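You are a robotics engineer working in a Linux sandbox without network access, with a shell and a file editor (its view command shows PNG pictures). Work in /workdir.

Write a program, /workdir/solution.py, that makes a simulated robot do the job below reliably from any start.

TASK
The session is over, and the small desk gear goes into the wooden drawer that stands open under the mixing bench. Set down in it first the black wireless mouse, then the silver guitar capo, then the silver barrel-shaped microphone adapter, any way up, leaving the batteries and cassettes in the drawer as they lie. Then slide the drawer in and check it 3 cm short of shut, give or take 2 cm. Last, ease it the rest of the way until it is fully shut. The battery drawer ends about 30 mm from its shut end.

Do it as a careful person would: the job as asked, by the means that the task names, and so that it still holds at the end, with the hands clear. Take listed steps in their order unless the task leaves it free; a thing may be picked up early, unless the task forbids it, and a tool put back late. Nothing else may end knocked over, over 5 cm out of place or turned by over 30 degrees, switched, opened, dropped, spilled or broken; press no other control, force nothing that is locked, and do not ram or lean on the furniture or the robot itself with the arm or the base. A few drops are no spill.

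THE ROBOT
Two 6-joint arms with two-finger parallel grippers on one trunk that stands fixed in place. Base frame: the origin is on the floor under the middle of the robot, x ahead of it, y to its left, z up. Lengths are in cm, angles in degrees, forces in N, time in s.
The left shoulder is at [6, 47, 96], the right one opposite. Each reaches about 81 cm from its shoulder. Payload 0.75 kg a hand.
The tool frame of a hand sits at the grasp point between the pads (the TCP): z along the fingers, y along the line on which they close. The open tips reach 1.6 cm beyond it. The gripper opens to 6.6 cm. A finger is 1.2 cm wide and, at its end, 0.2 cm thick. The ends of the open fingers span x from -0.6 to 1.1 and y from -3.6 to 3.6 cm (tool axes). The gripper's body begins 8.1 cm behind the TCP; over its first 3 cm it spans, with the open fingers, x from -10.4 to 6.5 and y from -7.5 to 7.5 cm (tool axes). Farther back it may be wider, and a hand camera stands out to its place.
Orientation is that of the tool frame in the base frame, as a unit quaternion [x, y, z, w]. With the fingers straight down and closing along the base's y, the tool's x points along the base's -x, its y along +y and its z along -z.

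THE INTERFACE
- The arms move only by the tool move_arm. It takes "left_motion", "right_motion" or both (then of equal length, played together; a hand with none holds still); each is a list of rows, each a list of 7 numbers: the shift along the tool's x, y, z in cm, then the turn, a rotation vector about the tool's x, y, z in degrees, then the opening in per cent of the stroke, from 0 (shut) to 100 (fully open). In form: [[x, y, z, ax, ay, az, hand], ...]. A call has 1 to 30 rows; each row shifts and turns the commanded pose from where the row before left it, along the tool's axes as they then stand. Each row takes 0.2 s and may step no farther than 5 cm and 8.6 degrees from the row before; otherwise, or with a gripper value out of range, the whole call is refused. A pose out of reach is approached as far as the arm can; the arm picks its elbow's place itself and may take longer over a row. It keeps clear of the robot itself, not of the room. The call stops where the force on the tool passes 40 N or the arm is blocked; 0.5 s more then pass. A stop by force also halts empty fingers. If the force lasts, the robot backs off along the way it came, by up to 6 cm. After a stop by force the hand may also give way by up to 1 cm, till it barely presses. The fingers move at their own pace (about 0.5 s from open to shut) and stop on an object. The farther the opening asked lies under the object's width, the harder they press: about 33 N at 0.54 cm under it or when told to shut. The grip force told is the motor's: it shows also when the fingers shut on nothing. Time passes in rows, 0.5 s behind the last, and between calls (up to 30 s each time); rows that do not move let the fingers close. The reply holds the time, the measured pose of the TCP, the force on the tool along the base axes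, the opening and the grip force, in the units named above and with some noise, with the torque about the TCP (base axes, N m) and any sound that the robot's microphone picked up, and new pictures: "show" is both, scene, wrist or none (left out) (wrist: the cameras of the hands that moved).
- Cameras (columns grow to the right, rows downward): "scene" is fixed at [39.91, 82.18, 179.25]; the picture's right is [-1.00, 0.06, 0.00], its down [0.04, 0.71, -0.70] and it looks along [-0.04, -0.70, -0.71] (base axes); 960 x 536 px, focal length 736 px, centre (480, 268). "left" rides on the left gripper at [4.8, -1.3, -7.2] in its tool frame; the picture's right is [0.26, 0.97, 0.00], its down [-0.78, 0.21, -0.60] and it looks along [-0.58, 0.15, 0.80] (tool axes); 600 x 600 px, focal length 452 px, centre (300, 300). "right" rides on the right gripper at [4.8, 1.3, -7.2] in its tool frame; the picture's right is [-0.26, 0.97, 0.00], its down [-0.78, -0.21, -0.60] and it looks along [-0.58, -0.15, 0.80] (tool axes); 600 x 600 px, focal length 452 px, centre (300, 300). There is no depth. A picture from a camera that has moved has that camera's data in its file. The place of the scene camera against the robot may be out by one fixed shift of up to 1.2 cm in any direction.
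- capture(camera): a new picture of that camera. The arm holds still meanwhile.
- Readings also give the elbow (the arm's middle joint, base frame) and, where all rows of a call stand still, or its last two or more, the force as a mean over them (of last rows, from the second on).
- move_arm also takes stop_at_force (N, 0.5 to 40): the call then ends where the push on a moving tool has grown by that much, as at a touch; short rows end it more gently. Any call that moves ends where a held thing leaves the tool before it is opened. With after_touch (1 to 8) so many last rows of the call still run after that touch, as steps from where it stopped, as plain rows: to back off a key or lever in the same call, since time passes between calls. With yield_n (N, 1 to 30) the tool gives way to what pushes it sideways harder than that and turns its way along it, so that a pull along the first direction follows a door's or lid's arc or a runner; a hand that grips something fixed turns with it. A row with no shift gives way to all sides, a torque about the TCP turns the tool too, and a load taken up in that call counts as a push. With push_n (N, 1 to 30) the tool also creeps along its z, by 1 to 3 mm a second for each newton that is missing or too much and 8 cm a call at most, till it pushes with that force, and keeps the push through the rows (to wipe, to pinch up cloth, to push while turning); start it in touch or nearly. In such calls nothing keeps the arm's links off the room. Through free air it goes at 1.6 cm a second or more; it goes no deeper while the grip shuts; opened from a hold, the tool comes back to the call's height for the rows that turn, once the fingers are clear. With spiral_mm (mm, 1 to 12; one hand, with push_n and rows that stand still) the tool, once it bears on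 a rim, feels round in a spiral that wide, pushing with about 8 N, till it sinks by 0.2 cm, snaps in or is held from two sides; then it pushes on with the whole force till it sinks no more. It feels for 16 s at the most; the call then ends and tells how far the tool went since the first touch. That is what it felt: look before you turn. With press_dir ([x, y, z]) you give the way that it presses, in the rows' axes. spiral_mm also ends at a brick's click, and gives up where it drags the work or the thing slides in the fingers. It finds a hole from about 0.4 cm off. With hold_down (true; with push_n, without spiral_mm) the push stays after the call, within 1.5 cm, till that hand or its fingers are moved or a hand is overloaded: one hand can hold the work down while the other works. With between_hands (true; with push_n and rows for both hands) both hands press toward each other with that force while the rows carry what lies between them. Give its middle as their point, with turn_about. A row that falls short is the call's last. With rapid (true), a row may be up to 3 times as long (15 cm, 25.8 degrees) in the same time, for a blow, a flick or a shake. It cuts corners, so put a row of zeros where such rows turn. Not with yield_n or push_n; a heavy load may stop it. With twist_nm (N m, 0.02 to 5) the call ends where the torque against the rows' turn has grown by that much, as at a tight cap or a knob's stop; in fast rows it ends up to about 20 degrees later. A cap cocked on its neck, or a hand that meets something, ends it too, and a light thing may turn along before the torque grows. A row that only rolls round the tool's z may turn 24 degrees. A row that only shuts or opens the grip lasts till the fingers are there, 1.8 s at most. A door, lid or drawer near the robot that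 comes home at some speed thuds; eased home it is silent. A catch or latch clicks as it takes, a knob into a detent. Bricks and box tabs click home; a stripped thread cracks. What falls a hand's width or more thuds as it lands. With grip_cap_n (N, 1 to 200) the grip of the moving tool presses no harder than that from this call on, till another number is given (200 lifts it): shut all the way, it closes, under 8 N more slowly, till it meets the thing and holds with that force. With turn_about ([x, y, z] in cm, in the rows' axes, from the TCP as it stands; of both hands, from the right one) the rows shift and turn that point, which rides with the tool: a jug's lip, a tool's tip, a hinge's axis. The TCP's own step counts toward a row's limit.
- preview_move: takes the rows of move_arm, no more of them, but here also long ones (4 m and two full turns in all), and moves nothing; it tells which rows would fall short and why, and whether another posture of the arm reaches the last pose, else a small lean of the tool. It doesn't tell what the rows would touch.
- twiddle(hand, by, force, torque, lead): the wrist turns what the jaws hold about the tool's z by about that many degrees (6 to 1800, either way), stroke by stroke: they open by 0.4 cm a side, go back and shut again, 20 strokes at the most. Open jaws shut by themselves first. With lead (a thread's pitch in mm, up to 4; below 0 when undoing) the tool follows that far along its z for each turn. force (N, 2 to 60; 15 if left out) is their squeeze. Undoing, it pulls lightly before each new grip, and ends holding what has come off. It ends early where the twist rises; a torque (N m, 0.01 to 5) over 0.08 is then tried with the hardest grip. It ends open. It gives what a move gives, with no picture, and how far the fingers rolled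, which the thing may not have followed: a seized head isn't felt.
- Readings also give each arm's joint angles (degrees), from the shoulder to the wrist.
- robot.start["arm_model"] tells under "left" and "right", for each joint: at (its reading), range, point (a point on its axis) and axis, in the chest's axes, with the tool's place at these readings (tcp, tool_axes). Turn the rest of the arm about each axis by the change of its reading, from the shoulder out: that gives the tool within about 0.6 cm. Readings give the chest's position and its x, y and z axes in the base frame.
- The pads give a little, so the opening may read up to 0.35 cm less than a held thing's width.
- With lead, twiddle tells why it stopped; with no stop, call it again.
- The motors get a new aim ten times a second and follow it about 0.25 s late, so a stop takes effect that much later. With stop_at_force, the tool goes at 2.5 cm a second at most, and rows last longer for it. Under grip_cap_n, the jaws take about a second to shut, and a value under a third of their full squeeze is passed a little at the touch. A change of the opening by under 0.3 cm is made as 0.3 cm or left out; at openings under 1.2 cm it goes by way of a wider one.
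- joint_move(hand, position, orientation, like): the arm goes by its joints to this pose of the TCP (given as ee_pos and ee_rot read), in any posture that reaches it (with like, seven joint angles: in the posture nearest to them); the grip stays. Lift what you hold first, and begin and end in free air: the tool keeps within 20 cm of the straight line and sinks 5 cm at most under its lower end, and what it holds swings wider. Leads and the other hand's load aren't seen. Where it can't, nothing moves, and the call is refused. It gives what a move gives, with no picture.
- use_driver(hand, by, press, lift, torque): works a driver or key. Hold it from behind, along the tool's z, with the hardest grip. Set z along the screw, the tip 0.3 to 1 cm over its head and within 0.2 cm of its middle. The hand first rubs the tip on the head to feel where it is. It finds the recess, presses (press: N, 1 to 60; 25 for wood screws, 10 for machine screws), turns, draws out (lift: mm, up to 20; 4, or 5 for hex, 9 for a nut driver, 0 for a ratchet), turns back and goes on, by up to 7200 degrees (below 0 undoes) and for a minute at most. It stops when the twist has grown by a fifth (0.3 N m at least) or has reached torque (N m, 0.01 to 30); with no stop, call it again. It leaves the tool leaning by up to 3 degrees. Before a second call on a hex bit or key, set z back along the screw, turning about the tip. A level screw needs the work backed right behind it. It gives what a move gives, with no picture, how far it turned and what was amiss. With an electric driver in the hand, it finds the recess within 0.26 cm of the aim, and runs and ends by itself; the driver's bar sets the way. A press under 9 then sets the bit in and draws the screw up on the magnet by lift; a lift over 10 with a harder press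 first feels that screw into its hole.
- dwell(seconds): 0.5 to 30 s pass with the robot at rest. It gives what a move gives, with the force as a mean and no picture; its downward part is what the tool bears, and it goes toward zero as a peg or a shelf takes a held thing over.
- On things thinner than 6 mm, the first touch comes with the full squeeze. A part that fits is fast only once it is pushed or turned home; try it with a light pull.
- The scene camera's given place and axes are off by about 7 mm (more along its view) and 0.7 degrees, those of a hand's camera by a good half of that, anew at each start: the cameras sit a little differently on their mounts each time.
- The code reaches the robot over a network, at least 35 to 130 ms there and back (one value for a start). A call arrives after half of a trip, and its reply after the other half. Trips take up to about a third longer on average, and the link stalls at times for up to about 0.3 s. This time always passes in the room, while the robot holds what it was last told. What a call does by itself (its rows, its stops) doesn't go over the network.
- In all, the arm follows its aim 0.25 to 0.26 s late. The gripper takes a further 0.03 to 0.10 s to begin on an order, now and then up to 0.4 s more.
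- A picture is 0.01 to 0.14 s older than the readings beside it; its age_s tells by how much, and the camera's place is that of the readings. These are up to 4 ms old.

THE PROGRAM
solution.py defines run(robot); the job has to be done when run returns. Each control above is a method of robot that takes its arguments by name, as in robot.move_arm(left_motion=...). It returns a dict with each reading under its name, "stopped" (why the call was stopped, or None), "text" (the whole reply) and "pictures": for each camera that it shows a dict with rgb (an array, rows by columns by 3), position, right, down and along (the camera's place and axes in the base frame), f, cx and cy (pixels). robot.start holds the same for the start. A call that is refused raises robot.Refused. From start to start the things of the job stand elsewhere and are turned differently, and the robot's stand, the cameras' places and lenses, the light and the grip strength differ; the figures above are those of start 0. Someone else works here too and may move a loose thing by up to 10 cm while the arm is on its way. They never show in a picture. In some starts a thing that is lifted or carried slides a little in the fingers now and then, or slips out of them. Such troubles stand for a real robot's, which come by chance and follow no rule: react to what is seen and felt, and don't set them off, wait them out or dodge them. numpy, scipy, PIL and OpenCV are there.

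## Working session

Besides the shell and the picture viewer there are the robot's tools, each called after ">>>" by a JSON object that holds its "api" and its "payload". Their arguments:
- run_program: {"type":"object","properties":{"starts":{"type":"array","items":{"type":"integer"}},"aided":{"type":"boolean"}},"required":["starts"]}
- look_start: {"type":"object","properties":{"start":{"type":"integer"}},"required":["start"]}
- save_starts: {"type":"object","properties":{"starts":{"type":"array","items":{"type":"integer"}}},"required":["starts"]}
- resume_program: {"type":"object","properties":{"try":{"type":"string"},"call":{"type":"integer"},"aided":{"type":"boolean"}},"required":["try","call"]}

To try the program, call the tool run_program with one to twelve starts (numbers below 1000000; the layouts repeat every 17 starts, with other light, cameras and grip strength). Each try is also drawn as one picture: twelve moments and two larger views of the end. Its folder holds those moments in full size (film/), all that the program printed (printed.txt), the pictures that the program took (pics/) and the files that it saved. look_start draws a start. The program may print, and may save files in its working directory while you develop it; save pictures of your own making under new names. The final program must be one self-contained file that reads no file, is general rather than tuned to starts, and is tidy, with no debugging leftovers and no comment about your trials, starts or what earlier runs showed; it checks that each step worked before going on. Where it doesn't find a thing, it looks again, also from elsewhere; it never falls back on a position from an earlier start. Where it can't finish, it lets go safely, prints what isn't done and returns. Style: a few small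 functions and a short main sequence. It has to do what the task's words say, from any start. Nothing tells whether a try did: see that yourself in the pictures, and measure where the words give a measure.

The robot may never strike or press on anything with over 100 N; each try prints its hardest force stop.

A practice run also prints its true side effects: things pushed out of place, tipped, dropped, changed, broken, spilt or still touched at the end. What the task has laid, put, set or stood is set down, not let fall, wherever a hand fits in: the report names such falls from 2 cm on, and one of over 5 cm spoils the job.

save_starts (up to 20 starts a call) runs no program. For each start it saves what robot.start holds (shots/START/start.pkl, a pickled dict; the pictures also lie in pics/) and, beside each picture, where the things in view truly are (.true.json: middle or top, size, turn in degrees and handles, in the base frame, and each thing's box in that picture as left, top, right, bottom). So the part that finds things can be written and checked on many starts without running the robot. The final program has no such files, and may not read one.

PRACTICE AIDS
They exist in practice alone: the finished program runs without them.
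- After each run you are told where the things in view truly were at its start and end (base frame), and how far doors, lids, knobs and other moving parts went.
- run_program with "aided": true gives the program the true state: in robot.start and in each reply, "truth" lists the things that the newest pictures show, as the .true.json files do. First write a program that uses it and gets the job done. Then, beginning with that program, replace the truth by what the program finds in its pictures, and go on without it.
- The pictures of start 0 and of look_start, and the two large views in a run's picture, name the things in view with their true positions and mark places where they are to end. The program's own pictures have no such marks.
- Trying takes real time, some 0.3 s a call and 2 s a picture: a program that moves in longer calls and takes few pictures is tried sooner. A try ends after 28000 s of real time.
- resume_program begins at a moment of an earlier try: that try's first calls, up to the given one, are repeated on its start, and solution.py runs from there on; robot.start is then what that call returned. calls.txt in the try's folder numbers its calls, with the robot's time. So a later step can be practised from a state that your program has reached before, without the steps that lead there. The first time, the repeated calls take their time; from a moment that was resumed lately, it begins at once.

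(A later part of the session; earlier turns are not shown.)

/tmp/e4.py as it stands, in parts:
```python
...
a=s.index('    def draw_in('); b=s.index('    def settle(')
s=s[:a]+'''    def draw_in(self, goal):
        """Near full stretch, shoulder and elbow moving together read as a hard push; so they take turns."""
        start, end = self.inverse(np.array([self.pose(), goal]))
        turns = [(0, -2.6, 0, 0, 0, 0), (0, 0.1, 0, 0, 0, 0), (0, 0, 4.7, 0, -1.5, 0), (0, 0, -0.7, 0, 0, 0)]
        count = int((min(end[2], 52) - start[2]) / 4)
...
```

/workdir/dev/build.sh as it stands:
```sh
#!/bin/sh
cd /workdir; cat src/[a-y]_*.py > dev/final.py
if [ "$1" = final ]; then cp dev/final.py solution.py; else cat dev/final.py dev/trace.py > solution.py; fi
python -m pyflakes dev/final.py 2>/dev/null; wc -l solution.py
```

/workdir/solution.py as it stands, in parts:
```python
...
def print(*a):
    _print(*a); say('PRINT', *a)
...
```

>>> {"api": "run_program", "payload": {"starts": [50,54,57], "aided": true}}

```text
start 50: the program ran to its end; ended at 769 s after 352 calls; force stops 2, the hardest at 40 N; side effects: capo was dropped, not set down; adapter was dropped, not set down; mouse was dropped, not set down; wireless mouse was let fall 17 cm into its place; guitar capo was let fall 15 cm into its place; microphone barrel adapter was let fall 15 cm into its place; picture: runs/014_start50/film.png
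truly, at the start (base frame, cm): wireless mouse middle [58.8, 2.1, 85.5], turned -93.0 degrees; battery drawer tray top [49.8, -18.0, 71.6], turned -90.0 degrees; guitar capo middle [56.9, -29.5, 84.6], turned -65.0 degrees; microphone barrel adapter middle [65.7, -18.5, 84.9], turned 39.0 degrees; battery drawer middle [44.0, -18.0, 73.6], slid to 22.0 (shut 0.0, open 30.0); adapter drawer middle [66.1, 72.0, 73.6], slid to 0.0 (shut 0.0, open 30.0); rechargeable cell middle [78.5, 72.5, 84.7], turned -98.0 degrees; rechargeable cell middle [34.5, -16.2, 72.3], turned -81.0 degrees; rechargeable cell middle [37.8, -15.7, 72.3], turned -81.0 degrees
truly, at the end (base frame, cm): battery drawer middle [66.0, -18.0, 73.6], slid to -0.0 (shut 0.0, open 30.0); arranger keyboard pitch bend lever middle [39.0, -65.0, 74.1], turned to -0.0 degrees (shut 0.0, open 42.0); keyboard volume knob middle [53.0, -61.0, 77.4], turned to 135.0 degrees (shut 0.0, open 270.0); arranger keyboard octave two c key middle [38.7, -71.2, 74.3], turned to -0.0 degrees (shut 0.0, open 3.0); arranger keyboard octave two c sharp key middle [41.7, -72.5, 75.2], turned to -0.0 degrees (shut 0.0, open 3.0); arranger keyboard octave two d key middle [38.1, -73.6, 74.3], turned to -0.0 degrees (shut 0.0, open 3.0); arranger keyboard record button middle [53.0, -67.5, 76.9], slid to -0.0 (shut 0.0, open 0.3); arranger keyboard octave two d sharp key middle [41.7, -74.7, 75.2], turned to -0.0 degrees (shut 0.0, open 3.0); arranger keyboard octave two e key middle [38.7, -76.0, 74.3], turned to -0.0 degrees (shut 0.0, open 3.0); arranger keyboard octave two f key middle [38.7, -77.9, 74.3], turned to -0.0 degrees (shut 0.0, open 3.0); arranger keyboard power button middle [60.0, -61.0, 76.9], slid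 to -0.0 (shut 0.0, open 0.3); arranger keyboard playback button middle [53.0, -72.3, 76.9], slid to -0.0 (shut 0.0, open 0.3)
truly, parts that move: battery drawer slides from 0 (shut) to 300 (open) mm: 220 at the start, -0 to 220 on the way, -0 at the end; adapter drawer slides from 0 (shut) to 300 (open) mm: 0 at the start, 0 to 0 on the way, 0 at the end; arranger keyboard pitch bend lever turns from 0 (shut) to 42 (open) degrees: -0 at the start, -0 to -0 on the way, -0 at the end; arranger keyboard octave two c key turns from 0 (shut) to 3 (open) degrees: -0 at the start, -0 to -0 on the way, -0 at the end; arranger keyboard octave two c sharp key turns from 0 (shut) to 3 (open) degrees: -0 at the start, -0 to -0 on the way, -0 at the end; arranger keyboard octave two d key turns from 0 (shut) to 3 (open) degrees: -0 at the start, -0 to -0 on the way, -0 at the end; arranger keyboard record button slides from 0 (shut) to 3 (open) mm: -0 at the start, -0 to -0 on the way, -0 at the end; arranger keyboard octave two d sharp key turns from 0 (shut) to 3 (open) degrees: -0 at the start, -0 to -0 on the way, -0 at the end
mouse: it no longer seems to lie there; looking again
mouse: it slipped out of the fingers; looking again
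mouse: set down in the drawer
capo: it slipped out of the fingers; looking again
capo: set down in the drawer
adapter: it slipped out of the fingers; looking again
adapter: set down in the drawer
drawer: halted 2.3 cm short of shut
drawer: shut

start 54: the program ran to its end; ended at 779 s after 342 calls; force stops 1, the hardest at 40 N; side effects: adapter was dropped, not set down; mouse was dropped, not set down; capo was dropped, not set down; wireless mouse was let fall 18 cm into its place; guitar capo was let fall 16 cm into its place; microphone barrel adapter was let fall 16 cm into its place; picture: runs/014_start54/film.png
truly, at the start (base frame, cm): wireless mouse middle [60.1, 26.8, 85.5], turned 100.0 degrees; battery drawer tray top [49.8, 2.0, 71.6], turned -90.0 degrees; guitar capo middle [66.3, -7.6, 84.6], turned -168.0 degrees; microphone barrel adapter middle [52.9, -0.4, 84.9], turned -159.0 degrees; battery drawer middle [44.0, 2.0, 73.6], slid to 22.0 (shut 0.0, open 30.0); rechargeable cell middle [34.5, 3.8, 72.3], turned -81.0 degrees; rechargeable cell middle [37.9, 4.3, 72.3], turned -81.0 degrees; rechargeable cell middle [41.0, 4.0, 72.3], turned -93.0 degrees; rechargeable cell middle [44.2, 4.3, 72.3], turned -83.0 degrees; rechargeable cell middle [47.2, 3.8, 72.3], turned -85.0 degrees; cassette middle [55.9, -10.0, 72.1], turned -88.0 degrees; rechargeable cell middle [34.7, 11.3, 72.3], turned -90.0 degrees; rechargeable cell middle [37.9, 11.2, 72.3], turned -81.0 degrees; rechargeable cell middle [41.5, 11.3, 72.3], turned -94.0 degrees; rechargeable cell middle [44.4, 11.2, 72.3], turned -99.0 degrees; cassette middle [55.7, 2.4, 72.1], turned -90.0 degrees
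truly, at the end (base frame, cm): battery drawer middle [66.0, 2.0, 73.6], slid to -0.0 (shut 0.0, open 30.0); arranger keyboard octave two d key middle [38.1, -53.6, 74.3], turned to -0.0 degrees (shut 0.0, open 3.0); arranger keyboard octave two c key middle [38.7, -51.2, 74.3], turned to -0.0 degrees (shut 0.0, open 3.0); arranger keyboard octave two c sharp key middle [41.7, -52.5, 75.2], turned to -0.0 degrees (shut 0.0, open 3.0); arranger keyboard octave two e key middle [38.7, -56.0, 74.3], turned to -0.0 degrees (shut 0.0, open 3.0); arranger keyboard octave two d sharp key middle [41.7, -54.7, 75.2], turned to -0.0 degrees (shut 0.0, open 3.0); arranger keyboard pitch bend lever middle [39.0, -45.0, 74.1], turned to -0.0 degrees (shut 0.0, open 42.0); arranger keyboard octave two f key middle [38.7, -57.9, 74.3], turned to -0.0 degrees (shut 0.0, open 3.0); arranger keyboard octave two g key middle [38.1, -60.3, 74.3], turned to -0.0 degrees (shut 0.0, open 3.0); arranger keyboard octave two f sharp key middle [41.7, -59.2, 75.2], turned to -0.0 degrees (shut 0.0, open 3.0); arranger keyboard octave two g sharp key middle [41.7, -61.4, 75.2], turned to -0.0 degrees (shut 0.0, open 3.0); arranger keyboard octave two a key middle [38.1, -62.5, 74.3], turned to -0.0 degrees (shut 0.0, open 3.0); arranger keyboard octave two a sharp key middle [41.7, -63.7, 75.2], turned to -0.0 degrees (shut 0.0, open 3.0); arranger keyboard octave two b key middle [38.7, -64.9, 74.3], turned to -0.0 degrees (shut 0.0, open 3.0); arranger keyboard octave three c key middle [38.7, -66.9, 74.3], turned to -0.0 degrees (shut 0.0, open 3.0); arranger keyboard playback button middle [53.0, -52.3, 76.9], slid to -0.0 (shut 0.0, open 0.3)
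truly, parts that move: battery drawer slides from 0 (shut) to 300 (open) mm: 220 at the start, -0 to 220 on the way, -0 at the end; arranger keyboard octave two c key turns from 0 (shut) to 3 (open) degrees: -0 at the start, -0 to -0 on the way, -0 at the end; arranger keyboard octave two d key turns from 0 (shut) to 3 (open) degrees: -0 at the start, -0 to -0 on the way, -0 at the end; arranger keyboard pitch bend lever turns from 0 (shut) to 42 (open) degrees: -0 at the start, -0 to -0 on the way, -0 at the end; arranger keyboard octave two e key turns from 0 (shut) to 3 (open) degrees: -0 at the start, -0 to -0 on the way, -0 at the end; arranger keyboard octave two f key turns from 0 (shut) to 3 (open) degrees: -0 at the start, -0 to -0 on the way, -0 at the end; arranger keyboard octave two g key turns from 0 (shut) to 3 (open) degrees: -0 at the start, -0 to -0 on the way, -0 at the end; arranger keyboard octave two a key turns from 0 (shut) to 3 (open) degrees: -0 at the start, -0 to -0 on the way, -0 at the end
mouse: it slipped out of the fingers; looking again
mouse: not set down; it fell over the drawer and cannot be taken up again
capo: it slipped out of the fingers; looking again
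capo: set down in the drawer
adapter: it slipped out of the fingers; looking again
adapter: not set down; it fell over the drawer and cannot be taken up again
drawer: halted 3.1 cm short of shut
drawer: shut

start 57: the program ran to its end; ended at 724 s after 344 calls; force stops 1, the hardest at 40 N; side effects: adapter was dropped, not set down; mouse was dropped, not set down; wireless mouse was let fall 14 cm into its place; microphone barrel adapter was let fall 17 cm into its place; picture: runs/014_start57/film.png
truly, at the start (base frame, cm): wireless mouse middle [69.0, 18.1, 85.5], turned -108.0 degrees; battery drawer tray top [54.8, 2.0, 71.6], turned -90.0 degrees; guitar capo middle [64.9, -10.5, 84.6], turned -145.0 degrees; microphone barrel adapter middle [61.4, -20.2, 84.9], turned 13.0 degrees; battery drawer middle [49.0, 2.0, 73.6], slid to 22.0 (shut 0.0, open 30.0); rechargeable cell middle [39.5, 3.8, 72.3], turned -81.0 degrees; rechargeable cell middle [42.9, 4.3, 72.3], turned -81.0 degrees; rechargeable cell middle [46.0, 4.0, 72.3], turned -93.0 degrees; rechargeable cell middle [39.7, 11.3, 72.3], turned -90.0 degrees
truly, at the end (base frame, cm): battery drawer middle [71.0, 2.0, 73.6], slid to -0.0 (shut 0.0, open 30.0); arranger keyboard octave two d key middle [43.1, -53.6, 74.3], turned to -0.0 degrees (shut 0.0, open 3.0); arranger keyboard octave two c key middle [43.7, -51.2, 74.3], turned to -0.0 degrees (shut 0.0, open 3.0); arranger keyboard octave two e key middle [43.7, -56.0, 74.3], turned to -0.0 degrees (shut 0.0, open 3.0); arranger keyboard octave two c sharp key middle [46.7, -52.5, 75.2], turned to -0.0 degrees (shut 0.0, open 3.0); arranger keyboard pitch bend lever middle [44.0, -45.0, 74.1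], turned to -0.0 degrees (shut 0.0, open 42.0); arranger keyboard octave two d sharp key middle [46.7, -54.7, 75.2], turned to -0.0 degrees (shut 0.0, open 3.0); arranger keyboard octave two f key middle [43.7, -57.9, 74.3], turned to -0.0 degrees (shut 0.0, open 3.0); arranger keyboard octave two g key middle [43.1, -60.3, 74.3], turned to -0.0 degrees (shut 0.0, open 3.0); arranger keyboard octave two f sharp key middle [46.7, -59.2, 75.2], turned to -0.0 degrees (shut 0.0, open 3.0); arranger keyboard octave two a key middle [43.1, -62.6, 74.3], turned to -0.0 degrees (shut 0.0, open 3.0); arranger keyboard octave two g sharp key middle [46.7, -61.4, 75.2], turned to -0.0 degrees (shut 0.0, open 3.0); arranger keyboard octave two b key middle [43.7, -64.9, 74.3], turned to -0.0 degrees (shut 0.0, open 3.0); arranger keyboard octave two a sharp key middle [46.7, -63.7, 75.2], turned to -0.0 degrees (shut 0.0, open 3.0); arranger keyboard octave three c key middle [43.7, -66.9, 74.3], turned to -0.0 degrees (shut 0.0, open 3.0); arranger keyboard octave three d key middle [43.1, -69.3, 74.3], turned to -0.0 degrees (shut 0.0, open 3.0)
truly, parts that move: battery drawer slides from 0 (shut) to 300 (open) mm: 220 at the start, -0 to 220 on the way, -0 at the end; arranger keyboard pitch bend lever turns from 0 (shut) to 42 (open) degrees: -0 at the start, -0 to -0 on the way, -0 at the end; arranger keyboard octave two c key turns from 0 (shut) to 3 (open) degrees: -0 at the start, -0 to -0 on the way, -0 at the end; arranger keyboard octave two d key turns from 0 (shut) to 3 (open) degrees: -0 at the start, -0 to -0 on the way, -0 at the end; arranger keyboard octave two c sharp key turns from 0 (shut) to 3 (open) degrees: -0 at the start, -0 to -0 on the way, -0 at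 the end; arranger keyboard octave two d sharp key turns from 0 (shut) to 3 (open) degrees: -0 at the start, -0 to -0 on the way, -0 at the end; arranger keyboard octave two e key turns from 0 (shut) to 3 (open) degrees: -0 at the start, -0 to -0 on the way, -0 at the end; arranger keyboard octave two f key turns from 0 (shut) to 3 (open) degrees: -0 at the start, -0 to -0 on the way, -0 at the end
mouse: it slipped out of the fingers; looking again
mouse: set down in the drawer
capo: it slipped out of the fingers; looking again
capo: set down in the drawer
adapter: it slipped out of the fingers; looking again
adapter: set down in the drawer
drawer: halted 3.1 cm short of shut
drawer: shut
```

```bash
cd /workdir; for r in 014_start50 014_start54 014_start57; do echo == $r; grep -E "transfer|EXPERIMENT|PRINT|find (mouse|capo|adapter)|HEARD|STOP|width" runs/$r/out.txt | sed -E 's/\|.*//' | cut -c1-150 | tail -n +4; done
```

```text
== 014_start50
 47   132 find mouse (58.7 1.9 84.0 92) 
 47   132 transfer mouse right  cost 5.8 [10. 49.  9.] w 5.5 6.6 -> (44.5 -25.6 72.0 29) [-56.  45.   2.] wary
 52   146 PRINT mouse: it no longer seems to lie there; looking again
 57   162 find mouse (56.9 -6.1 84.0 93) 
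 61   175 find mouse (57.3 -5.8 84.0 88) 
 61   175 transfer mouse right  cost 2.5 [-2. 40.  0.] w 5.5 6.6 -> (43.9 -27.2 71.7 40) [-50.  39.  -2.] wary
 79   203  width 5.45 30.9
 82   211 EXPERIMENT drop mouse
 83   213    HEARD heard: thud
 86   217 PRINT mouse: it slipped out of the fingers; looking again
 92   235 find mouse (43.8 -27.7 71.6 42) 
 92   235 transfer mouse right  cost 1.7 [-47.  31.   0.] w 5.5 6.6 -> (43.6 -26.2 71.6 46) [-44.  31.  -0.] wary
109   266  width 5.43 31.9
136   314 find mouse (44.0 -25.8 71.6 -134) 
136   314 PRINT mouse: set down in the drawer
140   328 find capo (57.0 -29.7 84.0 -66) 
140   328 transfer capo right  cost 1.0 [110.   0.  -0.] w 4.8 6.6 -> (36.7 -31.9 71.9 -10) [170.   1.   5.] wary
155   350  width 4.54 30.9
158   360 EXPERIMENT drop capo
159   362    HEARD heard: thud
162   366 PRINT capo: it slipped out of the fingers; looking again
168   386 find capo (39.2 -29.5 71.6 -54 flipped) 
172   398 find capo (39.1 -29.5 71.6 -54 flipped) 
172   398 transfer capo right  cost 2.1 [-58.  -5.  -2.] w 1.2 2.9 -> (38.7 -30.5 71.7 -74 flipped) [-75.  -4.  -6.] wary
185   422    STOP stopped in row 2 (ri  the force on the tool passed its limit at 40 N (the re bend 117.2
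188   427  width 1.08 32.9
205   457    STOP stopped in row 2 (ri  the force on the tool passed its limit at 40 N (the re bend 117.6
217   478 find capo (39.0 -30.1 71.6 -74 flipped) 
217   478 PRINT capo: set down in the drawer
221   493 find adapter (65.8 -19.3 84.0 -139) 
221   493 transfer adapter right  cost 2.8 [42. 30. -1.] w 1.8 6.2 -> (35.9 -23.1 72.2 -42) [139.  20.  -0.] wary
240   521  width 1.65 29.4
244   536 EXPERIMENT drop adapter
248   542 PRINT adapter: it slipped out of the fingers; looking again
254   560 find adapter (36.2 -23.3 71.6 -38) 
254   560 transfer adapter right  cost 1.8 [149.  15.   4.] w 1.8 4.5 -> (35.9 -23.1 71.9 -41) [139.  12.   9.] wary
271   590  width 1.65 32.6
300   645 find adapter (35.6 -23.0 71.6 -41) 
300   645 PRINT adapter: set down in the drawer
315   692 PRINT drawer: halted 2.3 cm short of shut
350   761 PRINT drawer: shut
== 014_start54
 48   134 find mouse (59.5 27.5 84.0 101) 
 48   134 transfer mouse left  cost 1.8 [11. 21.  0.] w 5.5 6.6 -> (41.7 -4.5 71.7 46) [-44.  23.  -1.] wary
 66   159  width 5.45 28.7
 70   171 EXPERIMENT drop mouse
 71   172    HEARD heard: thud
 74   177 PRINT mouse: it slipped out of the fingers; looking again
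 82   205 find mouse False 
124   304 find mouse False 
164   399 find mouse False 
164   399 PRINT mouse: not set down; it fell over the drawer and cannot be taken up again
169   420 find capo (66.5 -6.6 84.0 -167) 
169   420 transfer capo right  cost 9.2 [18. 43. -0.] w 1.2 2.9 -> (43.4 -12.3 72.4 173) [ -3.  32. -20.] wary
188   452  width 1.09 29.7
192   465 EXPERIMENT drop capo
193   467    HEARD heard: thud
196   471 PRINT capo: it slipped out of the fingers; looking again
202   487 find capo (44.0 -14.4 71.6 147 flipped) 
202   487 transfer capo right  cost 4.5 [60. -2. -6.] w 1.1 2.7 -> (39.9 -13.3 72.1 154 flipped) [64. -6. -0.] wary
219   513  width 1.09 29.1
251   567 find capo (40.2 -12.9 71.6 153 flipped) 
251   567 PRINT capo: set down in the drawer
255   580 find adapter (52.4 -0.3 84.0 24) 
255   580 transfer adapter right  cost 2.6 [32. 26.  3.] w 1.8 5.2 -> (34.5 -6.0 72.1 97) [95. 19. 13.] wary
272   605  width 1.65 26.8
276   618 EXPERIMENT drop adapter
277   620    HEARD heard: thud
280   624 PRINT adapter: it slipped out of the fingers; looking again
285   640 find adapter (32.3 -5.5 71.6 95) 
285   640 PRINT adapter: not set down; it fell over the drawer and cannot be taken up again
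304   701 PRINT drawer: halted 3.1 cm short of shut
332   747    STOP stopped in row 3 (le the force on the tool passed its limit at 40 N (the rea bend 99.0
340   770 PRINT drawer: shut
== 014_start57
 47   133 find mouse (68.5 18.3 84.0 -108) 
 47   133 transfer mouse left  cost 3.0 [-18.  38.  -0.] w 5.5 6.6 -> (48.8 -5.4 71.8 -140) [-50.  36.   2.] wary
 66   160  width 5.48 31.0
 70   172 EXPERIMENT drop mouse
 71   173    HEARD heard: thud
 74   178 PRINT mouse: it slipped out of the fingers; looking again
 82   205 find mouse (50.4 -5.0 71.6 31) 
 82   205 transfer mouse right  cost 5.7 [-38.  25.  11.] w 5.5 6.6 -> (48.6 -9.6 71.7 39) [-36.  25.  11.] wary
100   236  width 5.62 31.8
129   283 find mouse (48.8 -9.5 71.6 39) 
129   283 PRINT mouse: set down in the drawer
133   296 find capo (64.9 -10.5 84.0 -144) 
133   296 transfer capo right  cost 6.7 [34. 33.  0.] w 4.8 6.6 -> (40.3 -5.2 71.9 -33) [147.  29.  -4.] wary
150   320  width 4.74 31.8
155   333 EXPERIMENT drop capo
156   334    HEARD heard: thud
159   338 PRINT capo: it slipped out of the fingers; looking again
165   357 find capo (39.9 -5.6 71.6 -21) 
165   357 transfer capo right  cost 3.4 [154.   9.  -0.] w 1.2 3.0 -> (40.8 -10.9 71.8 0) [-180.    5.   -2.] wary
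182   385  width 1.11 31.2
212   438 find capo (40.4 -11.0 71.6 0) 
212   438 PRINT capo: set down in the drawer
216   451 find adapter (61.6 -20.4 84.0 -167) 
216   451 transfer adapter right  cost 1.2 [180. -15.  -2.] w 1.8 5.2 -> (42.5 -2.6 72.0 -180) [180.  -9.  -5.] wary
233   478  width 1.66 29.9
237   488 EXPERIMENT drop adapter
238   490    HEARD heard: thud
241   494 PRINT adapter: it slipped out of the fingers; looking again
247   513 find adapter (42.7 -3.0 71.6 -15) 
247   513 transfer adapter right  cost 1.2 [169.  -2.  -5.] w 1.8 4.4 -> (41.8 -3.1 71.8 0) [-180.   -5.   -4.] wary
266   543  width 1.66 32.7
298   596 find adapter (41.7 -3.8 71.6 -179) 
298   596 PRINT adapter: set down in the drawer
314   653 PRINT drawer: halted 3.1 cm short of shut
335   693    STOP stopped in row 3 (le the force on the tool passed its limit at 40 N (the rea bend 95.7
342   714 PRINT drawer: shut
```

```bash
cd /workdir; grep -E "find mouse" runs/014_start54/out.txt | cut -c1-170; cat dev/logs.py | head -40; python dev/logs.py 014_start54 "look at" 4 380
```

```text
 43   102 find mouse (59.5 27.6 84.0 100) | 0.77(59.5 27.6 83.5 100) 0.39(67.2 -6.8 83.8 -65) 0.37(54.1 -1.4 83.6 109)
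 48   134 find mouse (59.5 27.5 84.0 101) | 0.73(59.5 27.5 83.4 101) 0.73(59.5 27.5 83.4 101) 0.21(67.4 17.7 84.1 20)
 82   205 find mouse False | 0.67(43.2 -1.5 70.8 -148) 0.66(43.2 -1.6 70.8 34) 0.40(35.8 -17.0 71.7 116)
124   304 find mouse False | 0.66(43.3 -1.5 70.9 32) 0.66(43.3 -1.5 70.9 32)
164   399 find mouse False | 0.69(43.3 -1.5 70.8 33) 0.64(43.3 -1.5 70.8 -147) 0.39(33.8 1.6 72.0 166)
import pickle,cv2,numpy as np
def readlog(run):
    """list of dicts: tag, side, joints, picture, truth"""
    L=pickle.load(open(f'/workdir/runs/{run}/log.pkl','rb')); out=[]; last=L[0][2]; tag='survey'
    for name,kw,rep in L[1:]:
        if name=='say':
            if kw.startswith('look') or kw.startswith('scene'): tag=kw
        elif name=='capture':
            c=kw['camera']; out.append(dict(tag=tag,side=c,reply=last,picture=rep['pictures'][c],truth=rep.get('truth')))
        else: last=rep
    return L[0][2],out
def sheet(ims,labels,cols,size,out):
    rows=(len(ims)+cols-1)//cols; M=np.zeros((rows*size,cols*size,3),np.uint8)
    for k,(im,l) in enumerate(zip(ims,labels)):
        im=cv2.resize(im,(size,size),interpolation=cv2.INTER_AREA if im.shape[0]>size else cv2.INTER_CUBIC)
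        im=np.ascontiguousarray((im if im.ndim==3 else np.dstack([im]*3))[...,::-1]); cv2.putText(im,l,(3,12),0,0.42,(0,255,255),1)
        M[k//cols*size:(k//cols+1)*size,k%cols*size:(k%cols+1)*size]=im
    cv2.imwrite(out,M)
if __name__=='__main__':
    import sys
    _,V=readlog(sys.argv[1]); V=[(i,v) for i,v in enumerate(V) if v['side']!='scene' and eval(sys.argv[2],dict(i=i,t=v['tag']))]
    sheet([v['picture']['rgb'] for i,v in V],['%d %s %s'%(i,v['side'][0],v['tag']) for i,v in V],int(sys.argv[3]),int(sys.argv[4]),'/workdir/dev/m1.png')Traceback (most recent call last):
  File "/workdir/dev/logs.py", line 21, in <module>
    _,V=readlog(sys.argv[1]); V=[(i,v) for i,v in enumerate(V) if v['side']!='scene' and eval(sys.argv[2],dict(i=i,t=v['tag']))]
                                                                                         ~~~~^^^^^^^^^^^^^^^^^^^^^^^^^^^^^^^^^^
  File "<string>", line 1
    look at
         ^^
SyntaxError: invalid syntax
```

View /workdir/dev/m1.png

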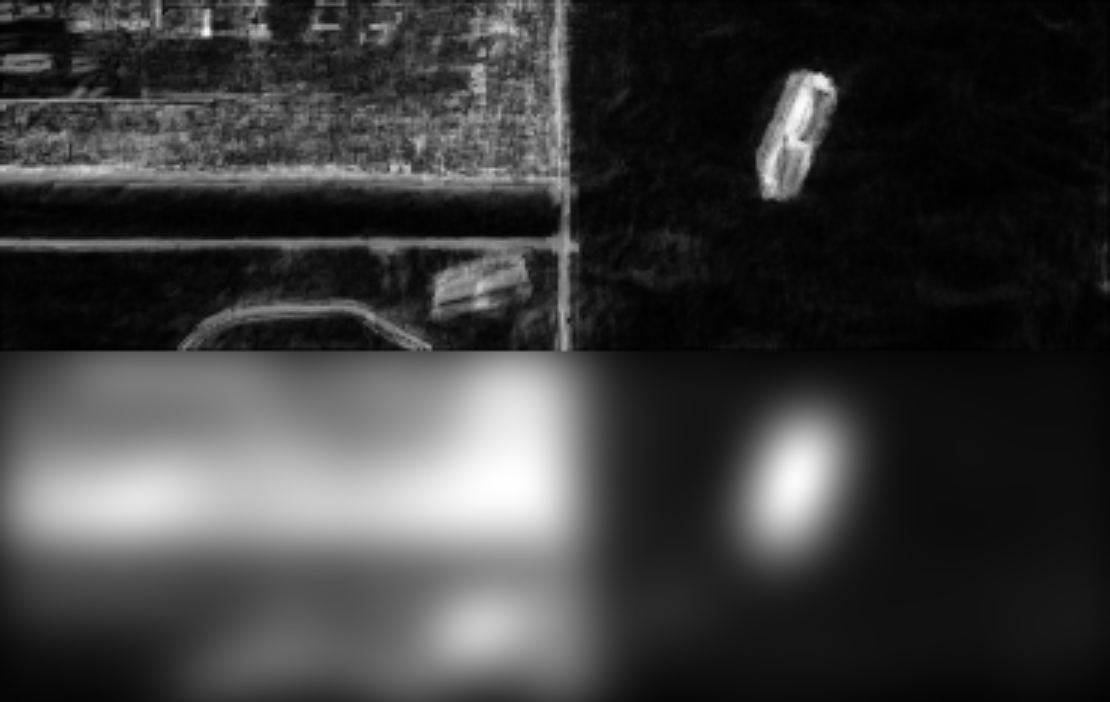

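```bash
cd /workdir; dev/build.sh final; grep -n -B3 -A2 '^# -----' solution.py | cut -c1-100; python - <<'E'
import ast,re
s=open('/workdir/solution.py').read(); t=ast.parse(s)
names=[n.name for n in ast.walk(t) if isinstance(n,(ast.FunctionDef,ast.ClassDef))]
names+=[a.asname or a.name for n in ast.walk(t) if isinstance(n,(ast.Import,ast.ImportFrom)) for a in n.names]
names+=[x.id for n in t.body if isinstance(n,ast.Assign) for tt in n.targets for x in ast.walk(tt) if isinstance(x,ast.Name)]
print('used once only:',[n for n in set(names) if len(re.findall(r'\b'+n+r'\b',s))<2])
print('longest line',max(map(len,s.splitlines())),'| longest functions',sorted(((n.end_lineno-n.lineno+1,n.name) for n in ast.walk(t) if isinstance(n,ast.FunctionDef)),reverse=True)[:6])
print(re.findall(r'.*(?:open\(|pickle|truth|start \d|trial).*',s))
E
```

```text
1088 solution.py
14-from scipy.ndimage import binary_dilation, label, maximum_filter
15-from scipy.spatial.transform import Rotation
16-
17:# ---------------------------------------------------------------- geometry
18-
19-RANDOM = np.random.default_rng(0)
--
81-    return turn("ZXY", yaw, roll, 180.0 - np.asarray(pitch))
82-
83-
84:# ---------------------------------------------------------------- the arms
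85-
86-UPPER_ARM, FOREARM, WRIST_TO_TCP, ELBOW_OFFSET = 30.594, 30.0, 19.97, 11.31
--
253-
254-    def look(self):
255-        return View(self, self.read_joints(), self.width(), self.robot.capture(camera=self.side)
256:# ---------------------------------------------------------------- calibration
257-
258-ERROR_SPREAD = np.array([2, 0.6, 0.6, 5, 2, 3] + [0.4] * 6)
--
354-        weighted = slopes.T * np.append((2 * scale * (1 + (miss[:-8] / scale) ** 2)) ** -2, np.o
355-        errors = errors - np.linalg.solve(weighted @ slopes + np.diag(spread**-2), weighted @ mi
356-    arms[0].error, arms[1].error = errors.reshape(2, -1)
357:# ---------------------------------------------------------------- shapes
358-
359-Solid = namedtuple("Solid", "pose box")  # a box is its spans along x, y and z
--
499-        return things + self.contents + [Solid(self.frame, [(CLUTTER, 99), (-99, 199), (0, BENCH
500-
501-
502:# ---------------------------------------------------------------- planning
503-
504-Plan = namedtuple("Plan", "cost arm helper grasp opening width held release")
--
589-    return min(plans, key=lambda plan: plan.cost)
590-
591-
592:# ---------------------------------------------------------------- seeing the bench and the draw
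593-
594-
--
672-    return openings[fits.argmax()]
673-
674-
675:# ---------------------------------------------------------------- seeing the things
676-
677-CELL, REACH = 0.2, 0.2  # of maps; and how far to both sides of an outline its edge is measured
--
789-    return bool(found)
790-
791-
792:# ---------------------------------------------------------------- looking
793-
794-SURVEY = [(38, 46, 106, 5, 12, 0), (48, 34, 102, -10, 22, 10), (28, 26, 110, -10, -5, 0), (48, 3
--
860-            or any(find_thing(desk, thing, survey(arms, standpoint)) for standpoint in STANDPOIN
861-
862-
863:# ---------------------------------------------------------------- stowing
864-
865-
--
964-        park(arm)
965-
966-
967:# ---------------------------------------------------------------- the drawer
968-
969-CHECK_AT = 3.0
--
1066-    raise Hitch(f"the drawer stands {desk.opening:.1f} cm open")
1067-
1068-
1069:# ---------------------------------------------------------------- the job
1070-
1071-
used once only: ['run']
longest line 120 | longest functions [(26, 'find_desk'), (25, 'match'), (24, 'stow'), (24, 'send'), (22, 'calibrate'), (17, 'transfer')]
[]
```

```bash
cd /workdir; sed -i '1i\\n' src/c_cal.py; sed -i '1i\\n' src/d_world.py; dev/build.sh final; grep -n -B3 -E '^# -+ (calibration|shapes)' solution.py | cut -c1-80; python -c "import ast;ast.parse(open('solution.py').read())"; md5sum solution.py
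```

```text
1092 solution.py
255-        return View(self, self.read_joints(), self.width(), self.robot.captu
256-
257-
258:# ---------------------------------------------------------------- calibrati
--
358-    arms[0].error, arms[1].error = errors.reshape(2, -1)
359-
360-
361:# ---------------------------------------------------------------- shapes
fbff5c5a71c8b89bf848bfed96ba6467  solution.py
```

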